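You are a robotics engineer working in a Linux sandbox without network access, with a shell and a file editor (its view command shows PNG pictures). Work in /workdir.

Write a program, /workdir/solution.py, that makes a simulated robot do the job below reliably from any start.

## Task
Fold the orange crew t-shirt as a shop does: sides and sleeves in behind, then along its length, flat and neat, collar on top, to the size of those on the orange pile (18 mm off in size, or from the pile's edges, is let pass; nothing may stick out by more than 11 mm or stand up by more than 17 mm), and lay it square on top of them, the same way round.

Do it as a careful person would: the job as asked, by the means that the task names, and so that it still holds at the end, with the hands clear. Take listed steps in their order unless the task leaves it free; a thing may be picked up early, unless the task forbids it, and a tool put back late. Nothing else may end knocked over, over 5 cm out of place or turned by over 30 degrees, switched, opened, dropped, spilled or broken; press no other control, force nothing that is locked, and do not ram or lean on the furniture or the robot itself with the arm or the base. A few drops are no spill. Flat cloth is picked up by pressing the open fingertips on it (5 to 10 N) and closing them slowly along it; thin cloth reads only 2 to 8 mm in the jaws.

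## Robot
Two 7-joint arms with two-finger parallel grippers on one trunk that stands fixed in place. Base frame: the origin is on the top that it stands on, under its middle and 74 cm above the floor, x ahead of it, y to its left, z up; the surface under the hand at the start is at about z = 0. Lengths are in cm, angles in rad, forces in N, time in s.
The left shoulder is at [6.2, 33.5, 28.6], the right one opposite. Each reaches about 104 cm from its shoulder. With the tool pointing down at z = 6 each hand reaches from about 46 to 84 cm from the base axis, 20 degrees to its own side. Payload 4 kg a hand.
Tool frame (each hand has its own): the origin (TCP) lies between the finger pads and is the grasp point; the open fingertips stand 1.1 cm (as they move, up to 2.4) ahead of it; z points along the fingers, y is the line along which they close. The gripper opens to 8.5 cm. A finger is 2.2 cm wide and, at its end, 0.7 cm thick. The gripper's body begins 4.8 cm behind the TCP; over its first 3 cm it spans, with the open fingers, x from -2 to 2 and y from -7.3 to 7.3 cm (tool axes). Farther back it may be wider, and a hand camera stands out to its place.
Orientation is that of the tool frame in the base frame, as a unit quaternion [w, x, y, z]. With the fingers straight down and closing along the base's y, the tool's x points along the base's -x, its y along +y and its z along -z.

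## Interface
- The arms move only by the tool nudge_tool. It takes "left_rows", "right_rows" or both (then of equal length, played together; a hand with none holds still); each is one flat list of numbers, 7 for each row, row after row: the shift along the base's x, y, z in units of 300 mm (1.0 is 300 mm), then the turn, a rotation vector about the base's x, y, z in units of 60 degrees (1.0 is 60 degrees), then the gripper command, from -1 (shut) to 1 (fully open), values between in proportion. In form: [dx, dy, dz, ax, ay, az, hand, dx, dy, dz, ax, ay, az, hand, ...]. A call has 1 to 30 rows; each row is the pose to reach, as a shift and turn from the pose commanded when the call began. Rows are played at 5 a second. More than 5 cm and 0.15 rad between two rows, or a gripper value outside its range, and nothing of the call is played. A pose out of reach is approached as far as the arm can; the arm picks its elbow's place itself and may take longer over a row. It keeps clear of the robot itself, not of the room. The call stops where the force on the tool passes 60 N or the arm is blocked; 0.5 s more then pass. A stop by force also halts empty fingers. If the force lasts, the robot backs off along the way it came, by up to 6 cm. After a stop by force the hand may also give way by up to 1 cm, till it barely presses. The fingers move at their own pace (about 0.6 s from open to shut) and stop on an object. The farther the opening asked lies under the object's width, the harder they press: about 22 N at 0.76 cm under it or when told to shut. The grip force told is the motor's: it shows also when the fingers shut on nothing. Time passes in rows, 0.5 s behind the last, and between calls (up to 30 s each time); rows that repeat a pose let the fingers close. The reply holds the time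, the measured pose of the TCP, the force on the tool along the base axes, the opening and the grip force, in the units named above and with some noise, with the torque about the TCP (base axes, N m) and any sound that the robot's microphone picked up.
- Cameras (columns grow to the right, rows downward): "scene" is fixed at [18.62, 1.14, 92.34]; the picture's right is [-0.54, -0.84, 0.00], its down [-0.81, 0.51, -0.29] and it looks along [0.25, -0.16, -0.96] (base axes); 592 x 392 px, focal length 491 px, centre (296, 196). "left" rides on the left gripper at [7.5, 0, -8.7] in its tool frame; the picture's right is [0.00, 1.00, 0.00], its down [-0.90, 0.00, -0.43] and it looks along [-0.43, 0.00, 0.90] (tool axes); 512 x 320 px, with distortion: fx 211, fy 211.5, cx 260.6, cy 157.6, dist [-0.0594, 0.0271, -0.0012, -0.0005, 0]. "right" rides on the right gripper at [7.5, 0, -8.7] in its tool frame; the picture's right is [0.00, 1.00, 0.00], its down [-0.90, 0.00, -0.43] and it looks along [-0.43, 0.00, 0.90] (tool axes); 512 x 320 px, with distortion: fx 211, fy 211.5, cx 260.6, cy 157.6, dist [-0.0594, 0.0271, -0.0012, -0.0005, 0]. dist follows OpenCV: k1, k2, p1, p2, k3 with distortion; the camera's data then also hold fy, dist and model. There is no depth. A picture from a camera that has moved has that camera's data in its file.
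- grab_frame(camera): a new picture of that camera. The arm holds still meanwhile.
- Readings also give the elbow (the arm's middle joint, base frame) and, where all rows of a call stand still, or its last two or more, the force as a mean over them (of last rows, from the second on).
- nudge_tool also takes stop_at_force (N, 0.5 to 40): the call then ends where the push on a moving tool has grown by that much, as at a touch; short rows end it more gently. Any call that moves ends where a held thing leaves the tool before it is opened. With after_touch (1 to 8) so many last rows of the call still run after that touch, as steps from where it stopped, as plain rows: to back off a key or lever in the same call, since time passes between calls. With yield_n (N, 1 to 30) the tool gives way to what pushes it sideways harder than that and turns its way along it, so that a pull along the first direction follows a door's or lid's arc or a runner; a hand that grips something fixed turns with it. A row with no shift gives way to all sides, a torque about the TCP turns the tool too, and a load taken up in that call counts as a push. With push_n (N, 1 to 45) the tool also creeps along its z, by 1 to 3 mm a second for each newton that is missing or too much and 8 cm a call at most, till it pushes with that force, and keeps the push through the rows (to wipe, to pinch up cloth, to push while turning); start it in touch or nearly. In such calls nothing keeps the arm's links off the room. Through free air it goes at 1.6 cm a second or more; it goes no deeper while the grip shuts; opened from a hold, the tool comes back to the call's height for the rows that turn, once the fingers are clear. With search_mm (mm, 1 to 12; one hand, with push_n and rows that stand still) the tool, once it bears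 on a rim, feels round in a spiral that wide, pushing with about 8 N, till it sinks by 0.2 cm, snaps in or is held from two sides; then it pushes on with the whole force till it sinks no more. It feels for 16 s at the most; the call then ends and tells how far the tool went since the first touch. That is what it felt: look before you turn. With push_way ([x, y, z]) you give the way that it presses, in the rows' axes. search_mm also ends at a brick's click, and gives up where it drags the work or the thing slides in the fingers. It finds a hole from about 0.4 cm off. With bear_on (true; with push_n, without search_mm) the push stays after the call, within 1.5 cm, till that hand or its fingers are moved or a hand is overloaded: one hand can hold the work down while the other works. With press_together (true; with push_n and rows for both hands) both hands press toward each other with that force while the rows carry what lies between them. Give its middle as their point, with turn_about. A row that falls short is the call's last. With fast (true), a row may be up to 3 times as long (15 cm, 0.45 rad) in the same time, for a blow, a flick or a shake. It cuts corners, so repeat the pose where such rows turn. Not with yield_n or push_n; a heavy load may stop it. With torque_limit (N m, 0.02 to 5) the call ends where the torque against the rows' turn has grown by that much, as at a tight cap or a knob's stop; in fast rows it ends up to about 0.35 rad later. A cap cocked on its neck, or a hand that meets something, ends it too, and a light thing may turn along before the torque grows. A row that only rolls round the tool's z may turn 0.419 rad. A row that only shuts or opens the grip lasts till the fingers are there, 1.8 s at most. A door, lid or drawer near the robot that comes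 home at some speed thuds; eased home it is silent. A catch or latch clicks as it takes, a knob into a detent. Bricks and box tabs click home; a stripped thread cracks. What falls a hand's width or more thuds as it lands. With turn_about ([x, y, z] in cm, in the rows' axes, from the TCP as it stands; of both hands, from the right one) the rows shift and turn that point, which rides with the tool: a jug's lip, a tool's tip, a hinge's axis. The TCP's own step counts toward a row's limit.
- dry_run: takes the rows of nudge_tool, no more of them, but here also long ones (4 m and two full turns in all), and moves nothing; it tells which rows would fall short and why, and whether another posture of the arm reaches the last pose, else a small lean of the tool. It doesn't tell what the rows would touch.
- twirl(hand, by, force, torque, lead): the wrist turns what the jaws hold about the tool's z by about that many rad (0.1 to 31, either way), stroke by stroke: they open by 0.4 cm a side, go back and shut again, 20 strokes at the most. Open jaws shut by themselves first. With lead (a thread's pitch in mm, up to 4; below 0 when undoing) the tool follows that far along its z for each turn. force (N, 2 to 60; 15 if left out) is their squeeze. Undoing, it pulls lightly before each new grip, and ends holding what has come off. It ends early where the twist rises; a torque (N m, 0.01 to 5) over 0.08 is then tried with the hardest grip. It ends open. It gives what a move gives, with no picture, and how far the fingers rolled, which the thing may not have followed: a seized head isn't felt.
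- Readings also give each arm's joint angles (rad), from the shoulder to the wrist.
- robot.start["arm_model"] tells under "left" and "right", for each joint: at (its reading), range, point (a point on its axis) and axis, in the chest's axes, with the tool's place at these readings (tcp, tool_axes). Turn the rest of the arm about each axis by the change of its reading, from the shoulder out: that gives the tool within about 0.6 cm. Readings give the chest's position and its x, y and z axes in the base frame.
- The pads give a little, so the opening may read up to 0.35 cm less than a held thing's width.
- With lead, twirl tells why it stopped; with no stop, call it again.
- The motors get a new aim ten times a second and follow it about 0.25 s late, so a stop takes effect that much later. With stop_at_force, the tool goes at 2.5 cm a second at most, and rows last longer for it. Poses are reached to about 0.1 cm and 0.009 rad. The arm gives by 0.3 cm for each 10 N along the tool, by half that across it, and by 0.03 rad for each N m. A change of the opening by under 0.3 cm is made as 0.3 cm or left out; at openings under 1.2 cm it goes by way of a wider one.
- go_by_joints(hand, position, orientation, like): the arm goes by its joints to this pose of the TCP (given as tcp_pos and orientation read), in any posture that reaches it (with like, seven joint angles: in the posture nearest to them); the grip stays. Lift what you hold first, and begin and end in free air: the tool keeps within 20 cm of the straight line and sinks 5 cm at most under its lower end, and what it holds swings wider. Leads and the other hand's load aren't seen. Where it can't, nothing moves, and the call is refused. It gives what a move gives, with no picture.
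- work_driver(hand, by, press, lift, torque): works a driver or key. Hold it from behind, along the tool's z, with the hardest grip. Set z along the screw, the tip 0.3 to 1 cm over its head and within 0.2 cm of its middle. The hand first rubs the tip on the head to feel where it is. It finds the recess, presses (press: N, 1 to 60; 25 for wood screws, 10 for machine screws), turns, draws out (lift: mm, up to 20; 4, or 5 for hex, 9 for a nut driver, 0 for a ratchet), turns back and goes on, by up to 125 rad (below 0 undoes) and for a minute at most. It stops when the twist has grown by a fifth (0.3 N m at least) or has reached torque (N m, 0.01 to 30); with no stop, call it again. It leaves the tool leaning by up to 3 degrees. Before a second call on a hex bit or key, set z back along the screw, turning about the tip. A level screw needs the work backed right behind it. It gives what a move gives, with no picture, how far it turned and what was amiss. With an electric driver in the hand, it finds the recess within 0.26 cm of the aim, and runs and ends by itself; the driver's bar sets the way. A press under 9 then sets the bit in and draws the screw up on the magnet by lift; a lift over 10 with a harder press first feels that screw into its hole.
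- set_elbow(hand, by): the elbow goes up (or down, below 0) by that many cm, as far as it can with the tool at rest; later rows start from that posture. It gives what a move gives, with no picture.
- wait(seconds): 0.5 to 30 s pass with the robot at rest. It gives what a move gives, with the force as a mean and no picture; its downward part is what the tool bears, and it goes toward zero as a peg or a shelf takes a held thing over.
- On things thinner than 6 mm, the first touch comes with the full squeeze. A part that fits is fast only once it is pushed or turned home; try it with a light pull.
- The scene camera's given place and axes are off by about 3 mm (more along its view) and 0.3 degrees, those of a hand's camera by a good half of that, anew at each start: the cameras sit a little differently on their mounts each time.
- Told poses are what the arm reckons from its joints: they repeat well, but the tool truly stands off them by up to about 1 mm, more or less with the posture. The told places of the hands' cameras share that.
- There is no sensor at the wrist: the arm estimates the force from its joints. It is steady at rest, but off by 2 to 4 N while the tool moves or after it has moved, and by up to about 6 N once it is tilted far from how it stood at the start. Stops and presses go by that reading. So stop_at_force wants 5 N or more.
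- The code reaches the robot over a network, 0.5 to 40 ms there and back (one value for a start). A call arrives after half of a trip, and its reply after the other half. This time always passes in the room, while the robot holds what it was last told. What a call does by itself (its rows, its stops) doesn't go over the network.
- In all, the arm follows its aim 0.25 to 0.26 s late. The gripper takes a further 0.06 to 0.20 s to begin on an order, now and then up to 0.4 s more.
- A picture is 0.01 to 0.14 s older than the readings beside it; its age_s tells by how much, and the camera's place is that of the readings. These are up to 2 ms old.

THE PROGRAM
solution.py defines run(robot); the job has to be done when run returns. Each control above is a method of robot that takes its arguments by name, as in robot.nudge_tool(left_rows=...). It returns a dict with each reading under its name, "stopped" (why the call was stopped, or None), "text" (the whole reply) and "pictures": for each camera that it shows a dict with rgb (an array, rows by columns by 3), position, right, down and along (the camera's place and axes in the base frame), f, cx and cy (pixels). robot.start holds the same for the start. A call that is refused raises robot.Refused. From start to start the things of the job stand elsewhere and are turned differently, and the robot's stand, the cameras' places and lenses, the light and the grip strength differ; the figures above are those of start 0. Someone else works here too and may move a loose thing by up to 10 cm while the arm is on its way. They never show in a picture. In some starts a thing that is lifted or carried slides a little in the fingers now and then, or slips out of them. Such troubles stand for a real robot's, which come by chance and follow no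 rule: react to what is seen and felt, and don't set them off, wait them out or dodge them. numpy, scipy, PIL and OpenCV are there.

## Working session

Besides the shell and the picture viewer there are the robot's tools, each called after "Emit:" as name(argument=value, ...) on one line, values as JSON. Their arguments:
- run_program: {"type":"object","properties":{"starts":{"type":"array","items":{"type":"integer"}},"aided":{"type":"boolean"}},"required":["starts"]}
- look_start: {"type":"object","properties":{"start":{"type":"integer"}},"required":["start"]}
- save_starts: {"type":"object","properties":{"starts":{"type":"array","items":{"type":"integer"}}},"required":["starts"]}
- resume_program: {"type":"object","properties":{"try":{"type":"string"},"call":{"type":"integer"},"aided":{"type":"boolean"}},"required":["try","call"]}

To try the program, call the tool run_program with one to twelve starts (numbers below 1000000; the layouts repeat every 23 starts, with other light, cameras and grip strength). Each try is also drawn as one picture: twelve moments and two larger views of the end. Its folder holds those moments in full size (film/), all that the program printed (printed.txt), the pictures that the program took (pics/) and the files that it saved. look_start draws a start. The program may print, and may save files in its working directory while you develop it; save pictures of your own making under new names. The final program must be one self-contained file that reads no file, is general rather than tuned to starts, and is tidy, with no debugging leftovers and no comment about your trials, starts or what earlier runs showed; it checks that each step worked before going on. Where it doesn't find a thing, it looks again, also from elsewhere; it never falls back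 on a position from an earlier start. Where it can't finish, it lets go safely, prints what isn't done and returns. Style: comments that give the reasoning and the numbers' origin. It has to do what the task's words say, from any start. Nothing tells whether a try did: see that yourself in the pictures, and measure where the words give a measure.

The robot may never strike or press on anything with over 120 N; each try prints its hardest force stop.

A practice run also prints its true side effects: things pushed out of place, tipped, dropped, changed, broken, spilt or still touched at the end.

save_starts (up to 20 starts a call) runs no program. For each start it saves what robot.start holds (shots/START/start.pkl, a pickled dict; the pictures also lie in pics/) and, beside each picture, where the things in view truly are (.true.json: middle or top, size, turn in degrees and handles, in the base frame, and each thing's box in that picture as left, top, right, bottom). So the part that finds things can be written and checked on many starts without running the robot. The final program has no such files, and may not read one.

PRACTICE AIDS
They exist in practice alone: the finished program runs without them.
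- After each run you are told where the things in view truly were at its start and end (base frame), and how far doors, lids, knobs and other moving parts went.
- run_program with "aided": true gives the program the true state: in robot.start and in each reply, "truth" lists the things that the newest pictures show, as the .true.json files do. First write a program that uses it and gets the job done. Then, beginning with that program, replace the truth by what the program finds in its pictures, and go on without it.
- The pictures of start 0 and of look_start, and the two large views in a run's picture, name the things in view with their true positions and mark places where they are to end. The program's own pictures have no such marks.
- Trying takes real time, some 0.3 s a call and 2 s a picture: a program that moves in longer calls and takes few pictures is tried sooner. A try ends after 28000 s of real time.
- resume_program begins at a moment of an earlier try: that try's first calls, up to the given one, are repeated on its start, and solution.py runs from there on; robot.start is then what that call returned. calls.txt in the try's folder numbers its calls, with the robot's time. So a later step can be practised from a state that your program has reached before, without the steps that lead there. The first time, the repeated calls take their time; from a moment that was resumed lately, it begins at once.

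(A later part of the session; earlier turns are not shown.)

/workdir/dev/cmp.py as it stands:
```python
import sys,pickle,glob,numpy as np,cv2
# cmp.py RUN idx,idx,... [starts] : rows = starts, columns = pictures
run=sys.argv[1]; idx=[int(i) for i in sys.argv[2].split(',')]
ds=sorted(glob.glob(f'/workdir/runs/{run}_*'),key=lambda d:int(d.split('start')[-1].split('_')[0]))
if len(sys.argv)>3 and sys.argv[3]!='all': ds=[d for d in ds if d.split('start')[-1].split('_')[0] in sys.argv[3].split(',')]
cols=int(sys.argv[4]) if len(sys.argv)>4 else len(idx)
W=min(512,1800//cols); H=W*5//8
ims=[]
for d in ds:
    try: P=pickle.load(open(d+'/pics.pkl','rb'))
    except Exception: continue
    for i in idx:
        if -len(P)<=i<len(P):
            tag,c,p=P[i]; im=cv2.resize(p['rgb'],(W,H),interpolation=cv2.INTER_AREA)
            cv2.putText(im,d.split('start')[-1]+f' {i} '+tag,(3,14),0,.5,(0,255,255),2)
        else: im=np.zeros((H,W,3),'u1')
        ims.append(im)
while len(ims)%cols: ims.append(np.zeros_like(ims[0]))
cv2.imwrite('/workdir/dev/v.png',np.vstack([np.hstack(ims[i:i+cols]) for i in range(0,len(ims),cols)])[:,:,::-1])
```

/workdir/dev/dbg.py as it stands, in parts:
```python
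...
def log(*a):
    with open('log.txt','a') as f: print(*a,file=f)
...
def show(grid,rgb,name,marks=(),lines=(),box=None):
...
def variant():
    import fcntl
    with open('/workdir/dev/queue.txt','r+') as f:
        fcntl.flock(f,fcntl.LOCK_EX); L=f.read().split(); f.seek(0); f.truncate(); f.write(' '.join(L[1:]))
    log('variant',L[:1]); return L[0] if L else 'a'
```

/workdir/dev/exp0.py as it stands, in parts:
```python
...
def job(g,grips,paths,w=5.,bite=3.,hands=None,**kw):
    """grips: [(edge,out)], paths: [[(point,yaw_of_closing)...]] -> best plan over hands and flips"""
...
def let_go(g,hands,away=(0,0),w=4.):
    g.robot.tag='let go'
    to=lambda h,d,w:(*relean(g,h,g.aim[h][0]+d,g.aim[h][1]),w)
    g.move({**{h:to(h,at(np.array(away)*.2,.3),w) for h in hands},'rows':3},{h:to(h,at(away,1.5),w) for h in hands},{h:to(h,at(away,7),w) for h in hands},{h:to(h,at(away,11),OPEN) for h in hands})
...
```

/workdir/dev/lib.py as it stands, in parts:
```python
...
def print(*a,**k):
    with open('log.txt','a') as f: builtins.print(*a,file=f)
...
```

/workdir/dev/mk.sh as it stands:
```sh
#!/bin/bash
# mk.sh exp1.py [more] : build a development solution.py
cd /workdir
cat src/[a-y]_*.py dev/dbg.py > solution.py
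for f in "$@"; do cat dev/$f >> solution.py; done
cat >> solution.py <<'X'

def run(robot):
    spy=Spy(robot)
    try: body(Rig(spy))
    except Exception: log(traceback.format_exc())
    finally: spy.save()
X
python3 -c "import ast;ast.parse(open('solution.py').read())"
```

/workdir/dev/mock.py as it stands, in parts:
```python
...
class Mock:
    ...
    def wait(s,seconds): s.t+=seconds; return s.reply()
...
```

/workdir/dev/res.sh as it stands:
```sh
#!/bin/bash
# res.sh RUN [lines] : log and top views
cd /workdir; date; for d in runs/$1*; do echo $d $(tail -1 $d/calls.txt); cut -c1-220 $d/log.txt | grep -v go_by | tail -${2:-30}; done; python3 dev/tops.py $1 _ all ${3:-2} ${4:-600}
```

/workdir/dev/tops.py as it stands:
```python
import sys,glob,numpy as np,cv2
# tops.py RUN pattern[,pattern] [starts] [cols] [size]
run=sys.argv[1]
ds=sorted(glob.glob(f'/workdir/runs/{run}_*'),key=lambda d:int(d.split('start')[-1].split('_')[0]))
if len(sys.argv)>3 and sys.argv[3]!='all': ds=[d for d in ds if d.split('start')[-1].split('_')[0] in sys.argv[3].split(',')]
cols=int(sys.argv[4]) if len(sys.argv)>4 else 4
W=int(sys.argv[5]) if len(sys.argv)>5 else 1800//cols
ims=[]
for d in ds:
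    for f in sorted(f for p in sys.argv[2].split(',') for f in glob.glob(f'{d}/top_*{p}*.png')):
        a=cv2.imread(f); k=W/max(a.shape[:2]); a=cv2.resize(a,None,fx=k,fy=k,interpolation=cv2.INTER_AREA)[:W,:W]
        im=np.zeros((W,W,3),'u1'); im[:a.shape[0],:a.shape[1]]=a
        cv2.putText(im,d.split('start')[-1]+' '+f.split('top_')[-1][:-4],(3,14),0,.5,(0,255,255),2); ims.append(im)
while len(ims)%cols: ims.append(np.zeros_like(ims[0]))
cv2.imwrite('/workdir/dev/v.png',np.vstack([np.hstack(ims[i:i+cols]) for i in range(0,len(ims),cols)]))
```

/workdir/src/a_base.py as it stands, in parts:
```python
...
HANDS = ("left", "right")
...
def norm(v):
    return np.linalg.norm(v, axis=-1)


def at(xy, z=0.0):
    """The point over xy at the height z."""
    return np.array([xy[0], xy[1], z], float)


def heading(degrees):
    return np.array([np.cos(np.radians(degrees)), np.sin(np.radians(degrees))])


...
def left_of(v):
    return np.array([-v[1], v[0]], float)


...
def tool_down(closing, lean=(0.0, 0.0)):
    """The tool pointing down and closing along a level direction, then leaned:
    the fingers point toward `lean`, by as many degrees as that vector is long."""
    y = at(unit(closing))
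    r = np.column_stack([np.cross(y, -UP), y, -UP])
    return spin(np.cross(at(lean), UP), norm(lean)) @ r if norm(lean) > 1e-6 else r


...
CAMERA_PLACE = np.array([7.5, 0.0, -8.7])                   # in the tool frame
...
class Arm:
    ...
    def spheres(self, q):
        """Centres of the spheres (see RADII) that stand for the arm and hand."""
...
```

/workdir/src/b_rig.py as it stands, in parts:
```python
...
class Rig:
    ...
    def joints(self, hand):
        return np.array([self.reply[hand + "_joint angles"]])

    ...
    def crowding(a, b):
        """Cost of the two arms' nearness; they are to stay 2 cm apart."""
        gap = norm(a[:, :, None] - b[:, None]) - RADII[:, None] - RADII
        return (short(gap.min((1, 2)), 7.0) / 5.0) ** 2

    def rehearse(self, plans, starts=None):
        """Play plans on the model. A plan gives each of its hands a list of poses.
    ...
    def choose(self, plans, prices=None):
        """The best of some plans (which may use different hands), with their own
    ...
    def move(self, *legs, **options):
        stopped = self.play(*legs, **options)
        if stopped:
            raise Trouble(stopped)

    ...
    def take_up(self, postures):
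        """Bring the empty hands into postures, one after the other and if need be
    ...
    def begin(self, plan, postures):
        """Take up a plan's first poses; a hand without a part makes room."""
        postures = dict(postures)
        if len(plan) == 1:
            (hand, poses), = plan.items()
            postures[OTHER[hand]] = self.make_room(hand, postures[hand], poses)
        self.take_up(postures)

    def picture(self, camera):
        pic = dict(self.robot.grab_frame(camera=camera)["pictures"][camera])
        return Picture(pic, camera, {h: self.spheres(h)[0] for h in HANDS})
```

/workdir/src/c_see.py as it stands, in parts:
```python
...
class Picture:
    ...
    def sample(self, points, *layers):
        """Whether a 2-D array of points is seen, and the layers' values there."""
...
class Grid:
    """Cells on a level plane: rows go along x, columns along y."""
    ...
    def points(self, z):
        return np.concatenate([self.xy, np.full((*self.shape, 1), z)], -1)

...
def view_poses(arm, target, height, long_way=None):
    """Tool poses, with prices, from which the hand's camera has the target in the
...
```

View /workdir/dev/v.png

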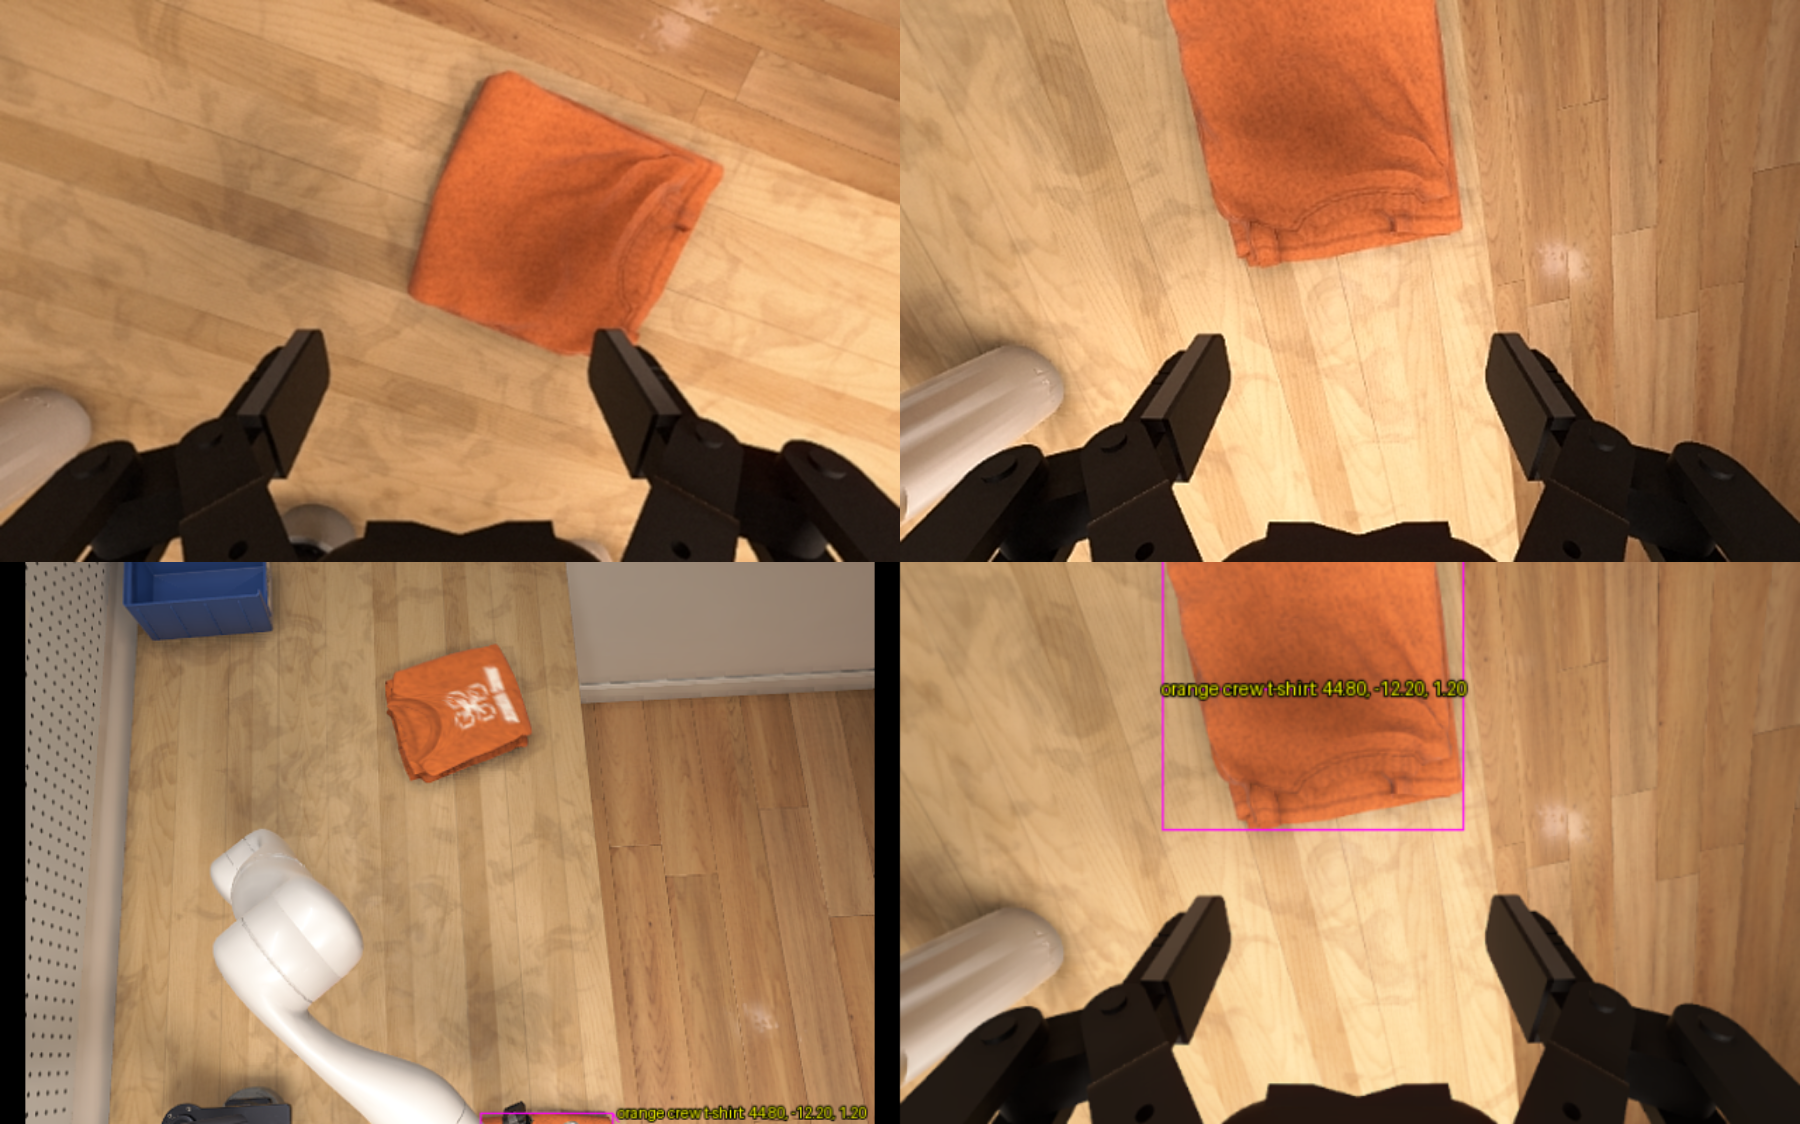

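```bash
cd /workdir; cat >> dev/exp0.py <<'E'
def look1(g,h,target,z=0,height=36,name='',k=1,box=22):
    poses,prices=view_poses(g.arms[h],np.array(target,float),height+z)
    plans=[{h:[p]} for p in poses]; i,q,c=g.choose(plans,prices); g.begin(plans[i],q); p=g.picture(h)
    grid=Grid(np.array(target)-box,np.array(target)+box,.125); seen,c=p.sample(grid.points(z),p.rgb)
    t=g.robot.truth.get('pile'); lines=[]
    if t: u=heading(t['yaw']); lines=[[t['centre'][:2]+a*u*10.75+b*left_of(u)*12.2 for a,b in((1,1),(1,-1),(-1,-1),(-1,1))]]
    t=g.robot.truth['shirt']; log('shirt',t); log('pile',g.robot.truth.get('pile'))
    show(grid,cv2.resize(c,None,fx=1,fy=1)*seen[...,None],name,t['own_corners']+[t['neck']],lines)
E
cat > dev/exp2.py <<'E'
def body(g):
    v=variant()
    C=np.array([35.8,67.7]); d=heading(17); e=np.array([46.,-1.3]); o=heading(88); bite=4.
    Q=lambda s,z,l=0:(at(C+d*s,z),17-88,-d*l)
    if v=='a': P=[([46,-9,12],0),([46,-12,28],0),([42,40,34],-50),Q(-15,32),Q(-9,24),Q(5,11,15),Q(8.2,7.6,30)]
    else: P=[([46,0,5.5],0,[0,-20]),([40,30,6],0,[0,-20]),([25,52,9],-20),Q(-15,13),Q(-9,13,10),Q(3,11,20),Q(8.2,7.6,30)]
    pl,legs=job(g,[(e,o)],[P],w=6.5,bite=bite,hands=[('left',)]); g.move(*legs[:2]); g.picture('scene');g.picture('right'); g.move(*legs[2:4],{'rows':3}); g.picture('scene'); g.move(*[{**l,'step':2.5} for l in legs[4:]]); g.picture('scene'); let_go(g,list(pl),d*4,4.)
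    g.robot.tag='end'; g.picture('scene')
    look1(g,'left',C,5.5,36,v)
    g.robot.wait(seconds=.5)
E
dev/mk.sh exp0.py exp2.py; Q="a b"; echo $Q > dev/queue.txt; for i in $Q; do python3 dev/mock.py | grep -E 'Trouble|END|Err'; done; echo $Q > dev/queue.txt
```

```text
END real 0 sim 35.5
END real 0 sim 27.1
```

Emit:
resume_program(try="018_start60", call=104, aided=true)

```text
start 60: the program ran to its end; ended at 304 s after 16 calls; force stops 0; side effects: none; picture: runs/020_start60/film.png
truly, at the start (base frame, cm): orange crew t-shirt middle [39.8, 39.5, 3.0], its own corners (two of the hem, then the upper outer ends) [[47.7, 38.4, 0.2], [40.6, 42.5, 0.5], [40.0, 48.2, 0.1], [46.3, 31.3, 0.1]], the middle of its top edge [29.7, 40.8, 0.9], 18% lying open; folded orange t-shirt middle [35.8, 67.7, 3.1], turned 107.0 degrees; folded orange t-shirt middle [34.8, 66.4, 1.0], turned 105.0 degrees
truly, at the end (base frame, cm): orange crew t-shirt middle [34.0, 67.3, 6.1], its own corners (two of the hem, then the upper outer ends) [[21.2, 67.7, 0.2], [24.5, 64.1, 4.9], [30.1, 70.5, 7.5], [35.0, 67.0, 6.5]], the middle of its top edge [27.2, 61.6, 6.4], 24% lying open; folded orange t-shirt middle [35.8, 67.7, 3.1], turned 107.0 degrees; folded orange t-shirt middle [34.8, 66.4, 1.0], turned 105.0 degrees
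```

Emit:
resume_program(try="018_start60", call=104, aided=true)

```text
start 60: the program ran to its end; ended at 298 s after 15 calls; force stops 0; side effects: none; picture: runs/021_start60/film.png
truly, at the start (base frame, cm): orange crew t-shirt middle [39.8, 39.5, 3.0], its own corners (two of the hem, then the upper outer ends) [[47.7, 38.4, 0.2], [40.6, 42.5, 0.5], [40.0, 48.2, 0.1], [46.3, 31.3, 0.1]], the middle of its top edge [29.7, 40.8, 0.9], 18% lying open; folded orange t-shirt middle [35.8, 67.7, 3.1], turned 107.0 degrees; folded orange t-shirt middle [34.8, 66.4, 1.0], turned 105.0 degrees
truly, at the end (base frame, cm): orange crew t-shirt middle [34.7, 65.8, 5.2], its own corners (two of the hem, then the upper outer ends) [[20.2, 63.8, 2.8], [26.1, 55.6, 5.1], [30.2, 69.7, 5.8], [36.3, 67.2, 5.5]], the middle of its top edge [27.6, 58.8, 5.0], 27% lying open; folded orange t-shirt middle [35.8, 67.7, 3.1], turned 107.0 degrees; folded orange t-shirt middle [34.8, 66.4, 1.0], turned 105.0 degrees
```

```bash
cd /workdir; dev/res.sh '02[01]' 19 2 672; cp dev/v.png dev/v2.png; python3 dev/cmp.py '02[01]' 0,1,2,3,4,5 all 4
```

```text
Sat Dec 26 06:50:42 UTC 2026
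runs/020_start60 120 304.0 s wait
variant ['a']
plan ('left',) 0.0
#3 nudge pinch t=282.4 real=4 l:[46.0, -2.3, 2.2] F[-0.9, 1.1, 5.7] o6.64 
#4 nudge pinch t=283.9 real=8 l:[46.0, -5.1, 3.0] F[-1.4, 3.1, 7.5] o0.53 
#5 nudge carry t=285.8 real=10 l:[46.0, -12.0, 28.0] F[-0.2, 3.0, -2.8] o0.44 
#6 pic[0] scene carry [[42.7, -13.0, 0.1], [46.9, -11.4, 4.5], [42.1, -14.4, 14.0], [46.5, -13.4, 18.7]] [48.2, -14.2, 8.2] 0.1 28.2
#7 pic[1] right carry [[42.7, -13.0, 0.1], [46.9, -11.8, 4.5], [42.0, -14.5, 14.1], [46.5, -13.4, 18.7]] [48.2, -14.2, 8.1] 0.1 28.1
#8 nudge carry t=290.6 real=24 l:[21.4, 63.3, 32.0] F[0.9, 1.6, -1.6] o0.44 
#9 pic[2] scene carry [[20.6, 68.2, 2.4], [21.9, 64.3, 8.1], [16.9, 65.6, 18.1], [20.2, 62.3, 22.4]] [19.8, 61.2, 11.8] 0.1 32.0
#10 nudge carry t=294.1 real=20 l:[43.6, 70.1, 7.6] F[-0.3, 2.6, 0.6] o0.44 
#11 pic[3] scene carry [[21.2, 67.7, 0.2], [24.6, 64.1, 4.9], [30.5, 70.5, 7.6], [35.2, 67.0, 6.4]] [27.3, 61.6, 6.5] 0.24 9.2
#12 nudge let go t=296.6 real=8 l:[47.5, 71.3, 18.6] F[0.7, 2.4, -0.5] o8.53 
#13 pic[4] scene end [[21.2, 67.7, 0.2], [24.5, 64.1, 4.9], [30.1, 70.5, 7.5], [35.0, 67.0, 6.5]] [27.2, 61.6, 6.4] 0.24 9.3
#15 pic[5] left end [[21.2, 67.7, 0.2], [24.5, 64.1, 4.9], [30.1, 70.5, 7.5], [35.0, 67.0, 6.5]] [27.2, 61.6, 6.4] 0.24 9.3
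shirt {'name': 'orange crew t-shirt', 'centre': [34.0, 67.3, 6.1], 'corners': [[46.6, 61.7, 5.2], [37.4, 77.2, 5.9], [19.2, 69.1, 0.7], [29.2, 54.9, 5.4]], 'top_z': 9.3, 'own_corners': [[21.2, 67.7, 0.2], [24.5, 64.1, 4.
pile {'name': 'folded orange t-shirt', 'centre': [35.8, 67.7, 3.1], 'size': [21.5, 24.4, 2.1], 'yaw': 107.0, 'tilt': 0, 'foot_top_z': [2.1, 4.1]}
#16 wait end t=304.0 real=1 l:[32.1, 63.3, 31.5] F[0.8, 2.0, -0.9] o8.53 r:[48.0, -33.0, 35.0] F[0.5, 2.8, 1.7] o8.53 
END real 86 sim 304.0
runs/021_start60 119 297.6 s wait
variant ['b']
plan ('left',) 0.0
#2 nudge pinch t=277.6 real=5 l:[46.0, -2.3, 2.2] F[-0.7, 0.3, 7.7] o6.64 
#3 nudge pinch t=279.1 real=9 l:[46.0, -5.2, 3.0] F[-0.3, 3.6, 6.8] o0.53 
#4 nudge carry t=281.8 real=14 l:[40.0, 30.0, 6.0] F[-0.3, 0.4, -0.5] o0.44 
#5 pic[0] scene carry [[34.5, 7.5, 2.0], [47.3, 10.5, 1.7], [35.1, 18.8, 1.9], [39.9, 23.3, 1.8]] [44.4, 12.4, 0.8] 0.28 6.2
#6 pic[1] right carry [[34.5, 7.5, 2.0], [47.3, 10.5, 1.7], [35.1, 18.8, 1.8], [39.8, 23.3, 1.8]] [44.3, 12.4, 0.8] 0.28 6.2
#7 nudge carry t=285.6 real=20 l:[21.4, 63.3, 13.0] F[-0.7, 1.2, -1.7] o0.44 
#8 pic[2] scene carry [[10.0, 50.0, 2.2], [22.6, 46.6, 1.6], [15.9, 59.2, 2.0], [20.4, 59.8, 5.9]] [20.7, 49.6, 0.7] 0.22 13.3
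#9 nudge carry t=288.3 real=23 l:[43.6, 70.1, 7.6] F[-0.9, 1.6, -0.1] o0.44 
#10 pic[3] scene carry [[20.2, 63.7, 2.7], [26.0, 55.6, 5.1], [30.1, 69.7, 5.8], [36.3, 67.1, 5.5]] [27.5, 58.8, 5.0] 0.27 8.2
#11 nudge let go t=290.7 real=9 l:[47.4, 71.3, 18.6] F[0.3, 1.9, -0.6] o8.53 
#12 pic[4] scene end [[20.2, 63.8, 2.8], [26.1, 55.6, 5.1], [30.2, 69.7, 5.8], [36.3, 67.2, 5.5]] [27.6, 58.8, 5.0] 0.27 8.1
#14 pic[5] left end [[20.2, 63.8, 2.8], [26.1, 55.6, 5.1], [30.2, 69.7, 5.8], [36.3, 67.2, 5.5]] [27.6, 58.8, 5.0] 0.27 8.1
shirt {'name': 'orange crew t-shirt', 'centre': [34.7, 65.8, 5.2], 'corners': [[47.9, 61.8, 6.7], [37.8, 79.1, 6.2], [19.2, 66.9, 0.3], [28.7, 50.6, 0.7]], 'top_z': 8.1, 'own_corners': [[20.2, 63.8, 2.8], [26.1, 55.6, 5.
pile {'name': 'folded orange t-shirt', 'centre': [35.8, 67.7, 3.1], 'size': [21.5, 24.4, 2.1], 'yaw': 107.0, 'tilt': 0, 'foot_top_z': [2.1, 4.1]}
#15 wait end t=297.6 real=1 l:[32.0, 63.3, 31.5] F[0.3, 1.4, -0.2] o8.53 r:[45.9, -24.7, 26.1] F[-0.9, 0.6, 0.1] o8.53 
END real 88 sim 297.6
```

View /workdir/dev/v.png

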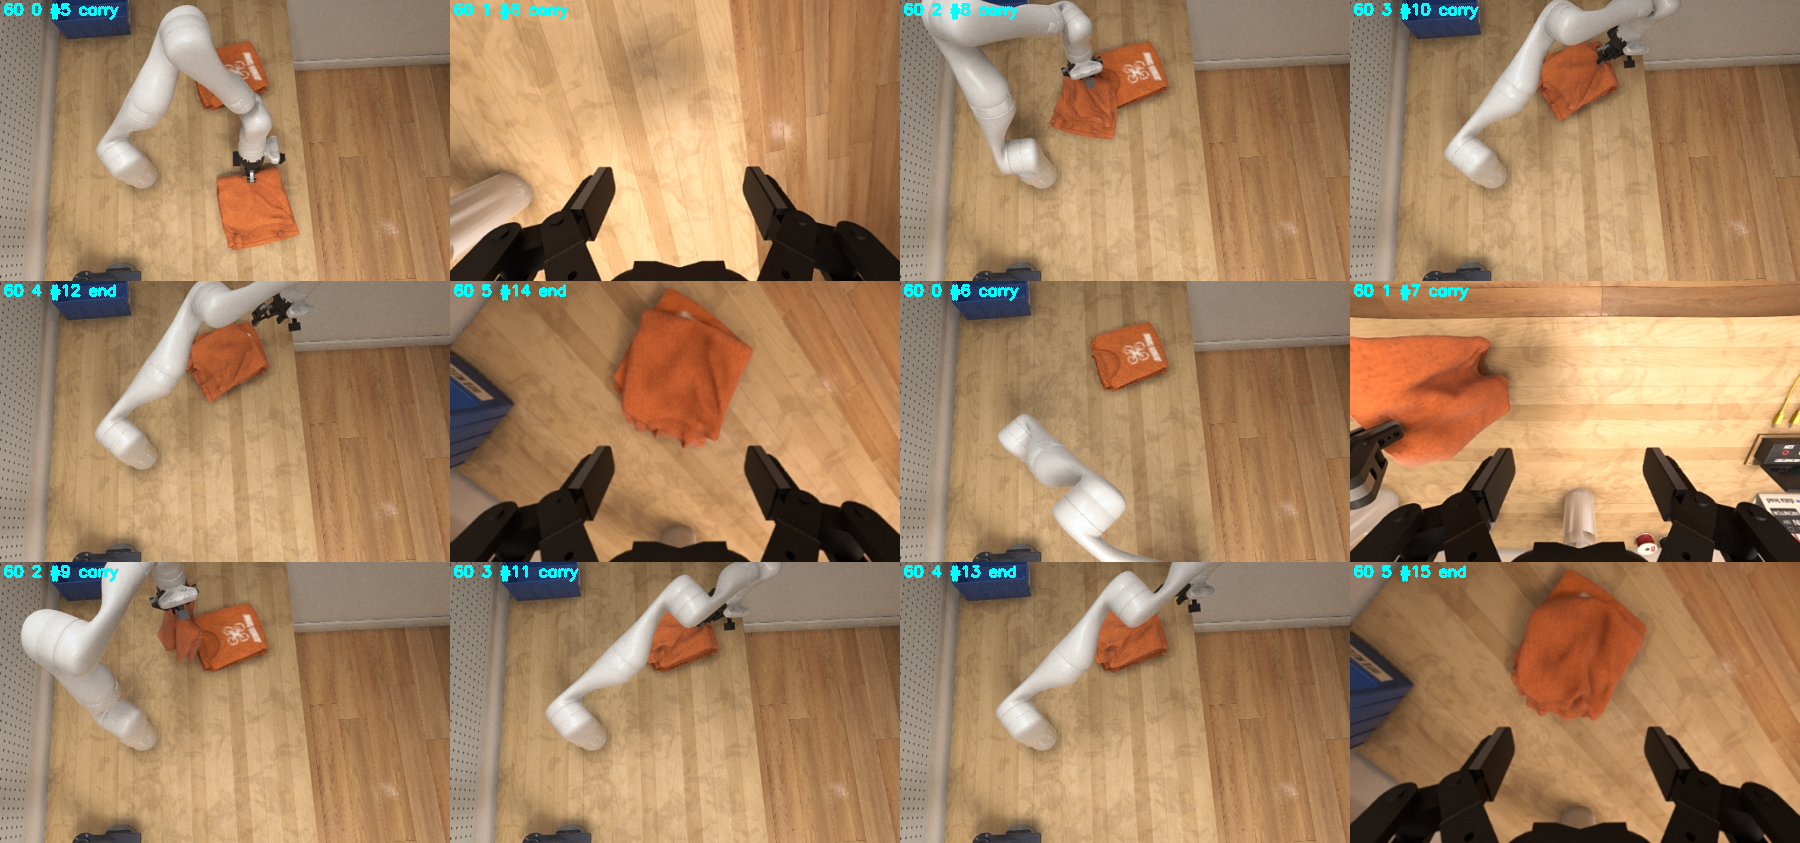

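View /workdir/dev/v2.png

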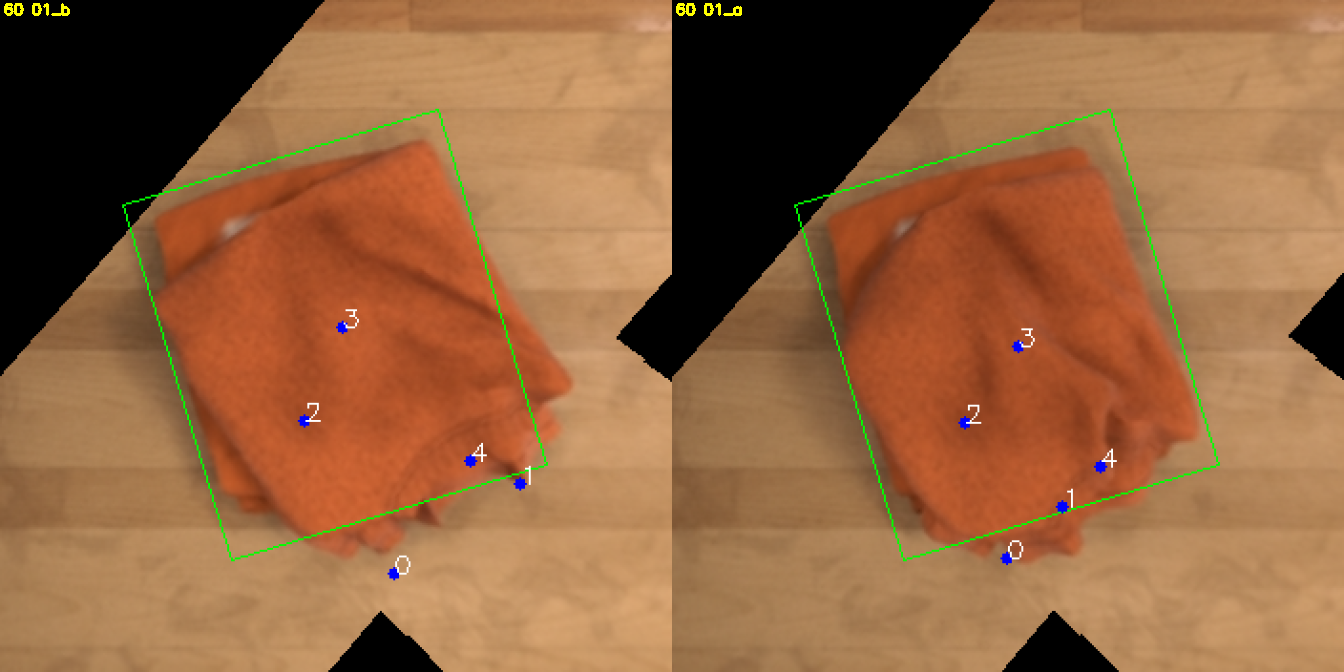

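```bash
cd /workdir; cat > dev/exp2.py <<'E'
def body(g):
    v=variant()
    h='left'; r=tool_down([1,0]); 
    pl={h:[(np.array([45,-3,10.]),r),(np.array([45,-18,10.]),r)],'right':[(np.array([44,-42,16.]),tool_down([1,0],[0,55]))]*2}
    pl2={h:pl[h],'right':[(np.array([44,-42,16.]),tool_down([-1,0],[0,55]))]*2}
    i,q,c=g.choose([pl,pl2]); g.take_up(q)
    def pic():
        g.move({h:(g.aim[h][0]+[0,0,.3],),'rows':5}); g.picture('right'); log('TOP',g.robot.truth['shirt']['top_z'],g.robot.truth['shirt']['centre'])
    pic()
    for y in(-3.2,-8,-13):
        legs=[]
        for x in(40,45,50.5):
            legs+=[{h:(np.array([x,y,7.5]),r,4.5)},{h:(np.array([x,y,2.35]),),'rows':2}]
            g.move(*legs); legs=[{h:(np.array([x,y,7.5]),)}]
        g.move(*legs,{h:(np.array([45,y+3,14]),)}); pic()
    g.robot.wait(seconds=5); pic()
E
dev/mk.sh exp0.py exp2.py; Q="a"; echo $Q > dev/queue.txt; for i in $Q; do python3 dev/mock.py | grep -E 'Trouble|END|Err'; done; echo $Q > dev/queue.txt
```

```text
END real 0 sim 46.2
```

Emit:
resume_program(try="018_start60", call=104, aided=true)

```text
start 60: the program ran to its end; ended at 313 s after 25 calls; force stops 0; side effects: none; picture: runs/022_start60/film.png
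truly, at the start (base frame, cm): orange crew t-shirt middle [39.8, 39.5, 3.0], its own corners (two of the hem, then the upper outer ends) [[47.7, 38.4, 0.2], [40.6, 42.5, 0.5], [40.0, 48.2, 0.1], [46.3, 31.3, 0.1]], the middle of its top edge [29.7, 40.8, 0.9], 18% lying open; folded orange t-shirt middle [35.8, 67.7, 3.1], turned 107.0 degrees; folded orange t-shirt middle [34.8, 66.4, 1.0], turned 105.0 degrees
truly, at the end (base frame, cm): orange crew t-shirt middle [45.0, -12.1, 1.0], its own corners (two of the hem, then the upper outer ends) [[36.3, -24.9, 1.9], [49.2, -24.6, 1.7], [39.1, -14.2, 1.6], [44.7, -10.6, 1.1]], the middle of its top edge [46.8, -22.2, 0.7], 30% lying open
```

```bash
cd /workdir; grep -v pic runs/022*/log.txt | cut -c1-150; python3 dev/cmp.py 022 0,1,2,3,4 all 3
```

```text
variant ['a']
#1 go_by  t=276.9 real=2 l:[45.1, -3.0, 10.0] F[0.1, 1.9, -0.2] o8.53 
#2 go_by  t=281.2 real=3 r:[44.0, -42.0, 16.0] F[-0.3, 3.0, 1.4] o8.53 
#3 nudge  t=282.7 real=1 l:[45.0, -3.0, 10.3] F[-0.5, 1.2, -0.6] o8.53 
TOP 4.5 [44.8, -12.2, 1.2]
#5 nudge  t=284.0 real=4 l:[40.0, -3.3, 2.9] F[-2.4, 2.1, 10.0] o4.56 
#6 nudge  t=285.7 real=7 l:[45.1, -3.3, 2.7] F[-1.2, 3.0, 5.4] o4.56 
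#7 nudge  t=287.4 real=7 l:[50.7, -3.2, 2.9] F[-0.5, 3.2, 6.5] o4.6 
#8 nudge  t=288.9 real=4 l:[45.0, -0.2, 14.0] F[-0.2, 1.5, 0.0] o4.51 
#9 nudge  t=290.4 real=1 l:[45.0, -0.2, 14.2] F[0.8, 1.4, -0.6] o4.51 
TOP 4.2 [44.9, -12.1, 1.1]
#11 nudge  t=291.9 real=4 l:[40.1, -8.2, 3.0] F[-2.6, 3.2, 10.3] o4.6 
#12 nudge  t=293.6 real=7 l:[45.1, -8.1, 2.9] F[-0.9, 2.9, 8.5] o4.56 
#13 nudge  t=295.3 real=7 l:[50.7, -8.1, 2.9] F[-1.4, 2.2, 7.7] o4.6 
#14 nudge  t=296.6 real=4 l:[44.9, -4.9, 14.0] F[0.4, 1.2, -0.3] o4.51 
#15 nudge  t=298.1 real=1 l:[45.0, -4.9, 14.3] F[-0.6, 1.8, -0.6] o4.51 
TOP 4.3 [44.9, -12.1, 1.1]
#17 nudge  t=299.6 real=4 l:[40.1, -13.2, 3.0] F[-1.2, 3.5, 9.7] o4.56 
#18 nudge  t=301.4 real=8 l:[45.1, -13.1, 2.9] F[-0.7, 3.9, 7.1] o4.56 
#19 nudge  t=303.1 real=7 l:[50.7, -13.1, 2.9] F[-0.5, 2.9, 5.7] o4.56 
#20 nudge  t=304.5 real=4 l:[45.0, -10.0, 14.1] F[-1.0, 1.9, -0.6] o4.51 
#21 nudge  t=306.0 real=1 l:[45.0, -10.0, 14.3] F[-0.1, 0.9, 0.4] o4.51 
TOP 4.4 [45.0, -12.1, 1.0]
#23 wait  t=311.6 real=3 l:[45.0, -10.0, 14.3] F[-0.1, 0.8, 0.3] o4.51 r:[44.0, -42.0, 16.0] F[-0.3, 2.7, 1.3] o8.53 
#24 nudge  t=313.1 real=1 l:[45.0, -10.0, 14.6] F[-0.6, 2.6, 0.1] o4.51 
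TOP 4.4 [45.0, -12.1, 1.0]
END real 83 sim 313.1
```

View /workdir/dev/v.png

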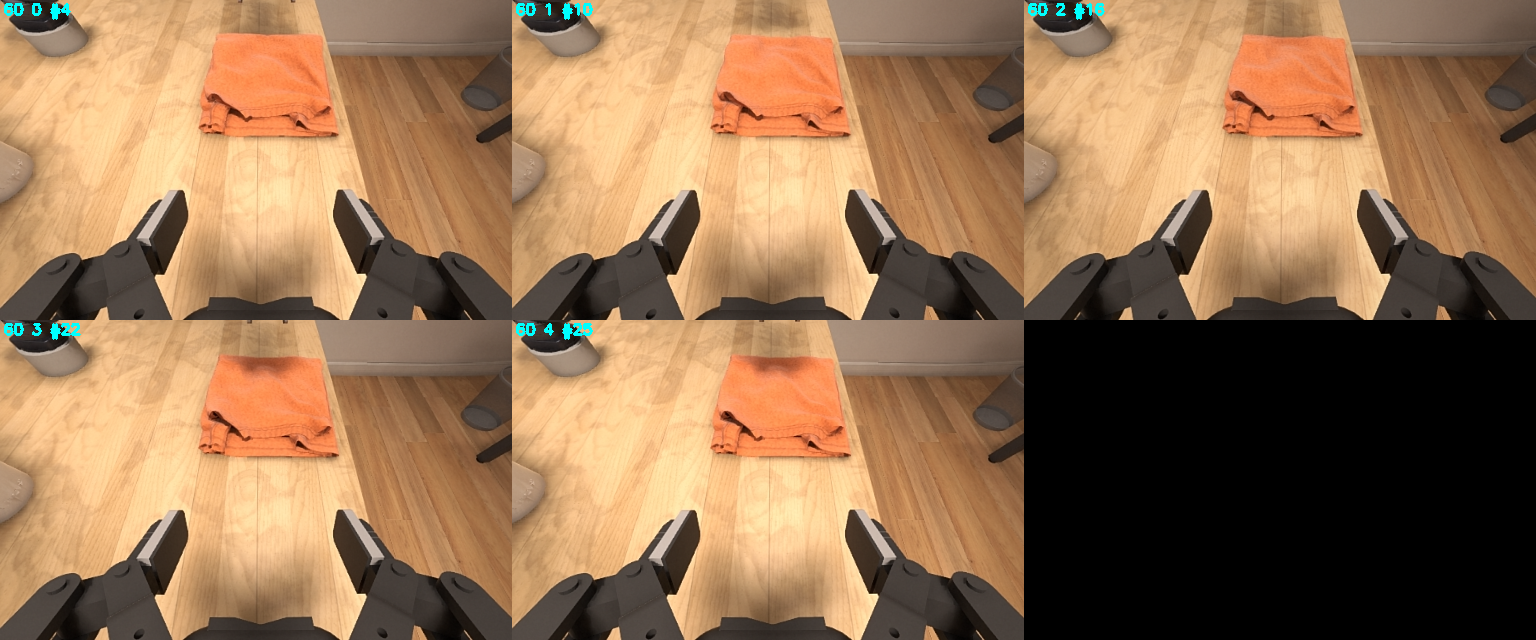

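```bash
cd /workdir; python3 - <<'E'
import pickle,cv2,numpy as np
P=pickle.load(open('runs/022_start60/pics.pkl','rb'))
a=[cv2.resize(P[i][2]['rgb'][20:150,185:355],None,fx=5,fy=5,interpolation=cv2.INTER_CUBIC) for i in(0,4)]
cv2.imwrite('dev/v.png',np.hstack(a)[:,:,::-1]); print(P[4][2]['truth']['shirt'])
E
```

```text
{'name': 'orange crew t-shirt', 'centre': [45.0, -12.1, 1.0], 'corners': [[56.1, -25.8, 0.3], [55.5, -2.3, 0.9], [35.4, -1.4, 0.7], [34.9, -25.2, 0.5]], 'top_z': 4.4, 'own_corners': [[36.3, -24.9, 1.9], [49.2, -24.6, 1.7], [39.1, -14.2, 1.6], [44.7, -10.6, 1.1]], 'lies_open': 0.3, 'neck': [46.8, -22.2, 0.7]}
```

View /workdir/dev/v.png

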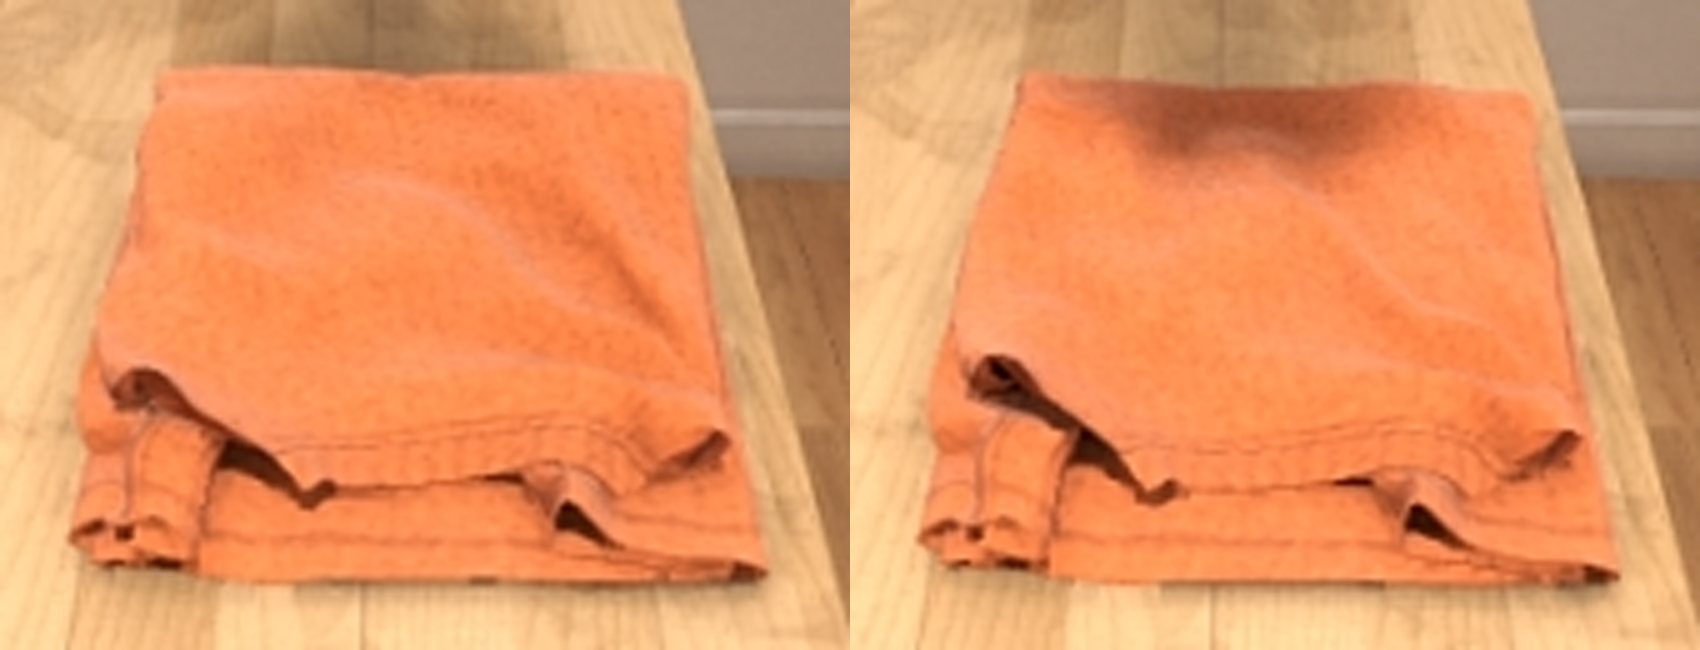

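```bash
cd /workdir; cat > dev/exp3.py <<'E'
def pair_view(g,targets,height,long_way=None):
    opts={}
    for h in HANDS:
        poses,prices=view_poses(g.arms[h],np.array(targets[h],float),height,long_way)
        c,q=g.rehearse([{h:[p]} for p in poses]); c=np.where(c<1,c+prices,np.inf)+.1*np.abs(q[h]-g.joints(h)).max(1)
        k=np.argsort(c)[:40]; opts[h]=(c[k],q[h][k],g.arms[h].spheres(q[h][k]))
    (c0,q0,s0),(c1,q1,s1)=opts['left'],opts['right']
    C=np.array([c0[i]+c1+3*g.crowding(s0[i][None],s1) for i in range(len(c0))]); i,j=np.unravel_index(C.argmin(),C.shape)
    g.take_up({'left':q0[i],'right':q1[j]})
    return [g.picture(h) for h in HANDS]
def body(g):
    g.picture('scene')
    pair_view(g,{'left':(42,40),'right':(38,-15)},62,[0,1]); g.picture('scene')
    pair_view(g,{'left':(25,22),'right':(22,-22)},60,[0,1])
    t=g.robot.truth['pile']; C=np.array(t['centre'][:2]); log(t)
    for off in((0,0),(-10,-8)):
        poses,prices=view_poses(g.arms['left'],C,40)
        eyes=np.array([p+r@CAMERA_PLACE for p,r in poses]); prices=norm(eyes[:,:2]-C-off)/20
        plans=[{'left':[p]} for p in poses]; i,q,c=g.choose(plans,prices); g.begin(plans[i],q); g.picture('left')
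E
dev/mk.sh exp0.py exp3.py; python3 dev/mock.py | grep -E 'Trouble|END|Err'
```

```text
END real 1 sim 28.0
```

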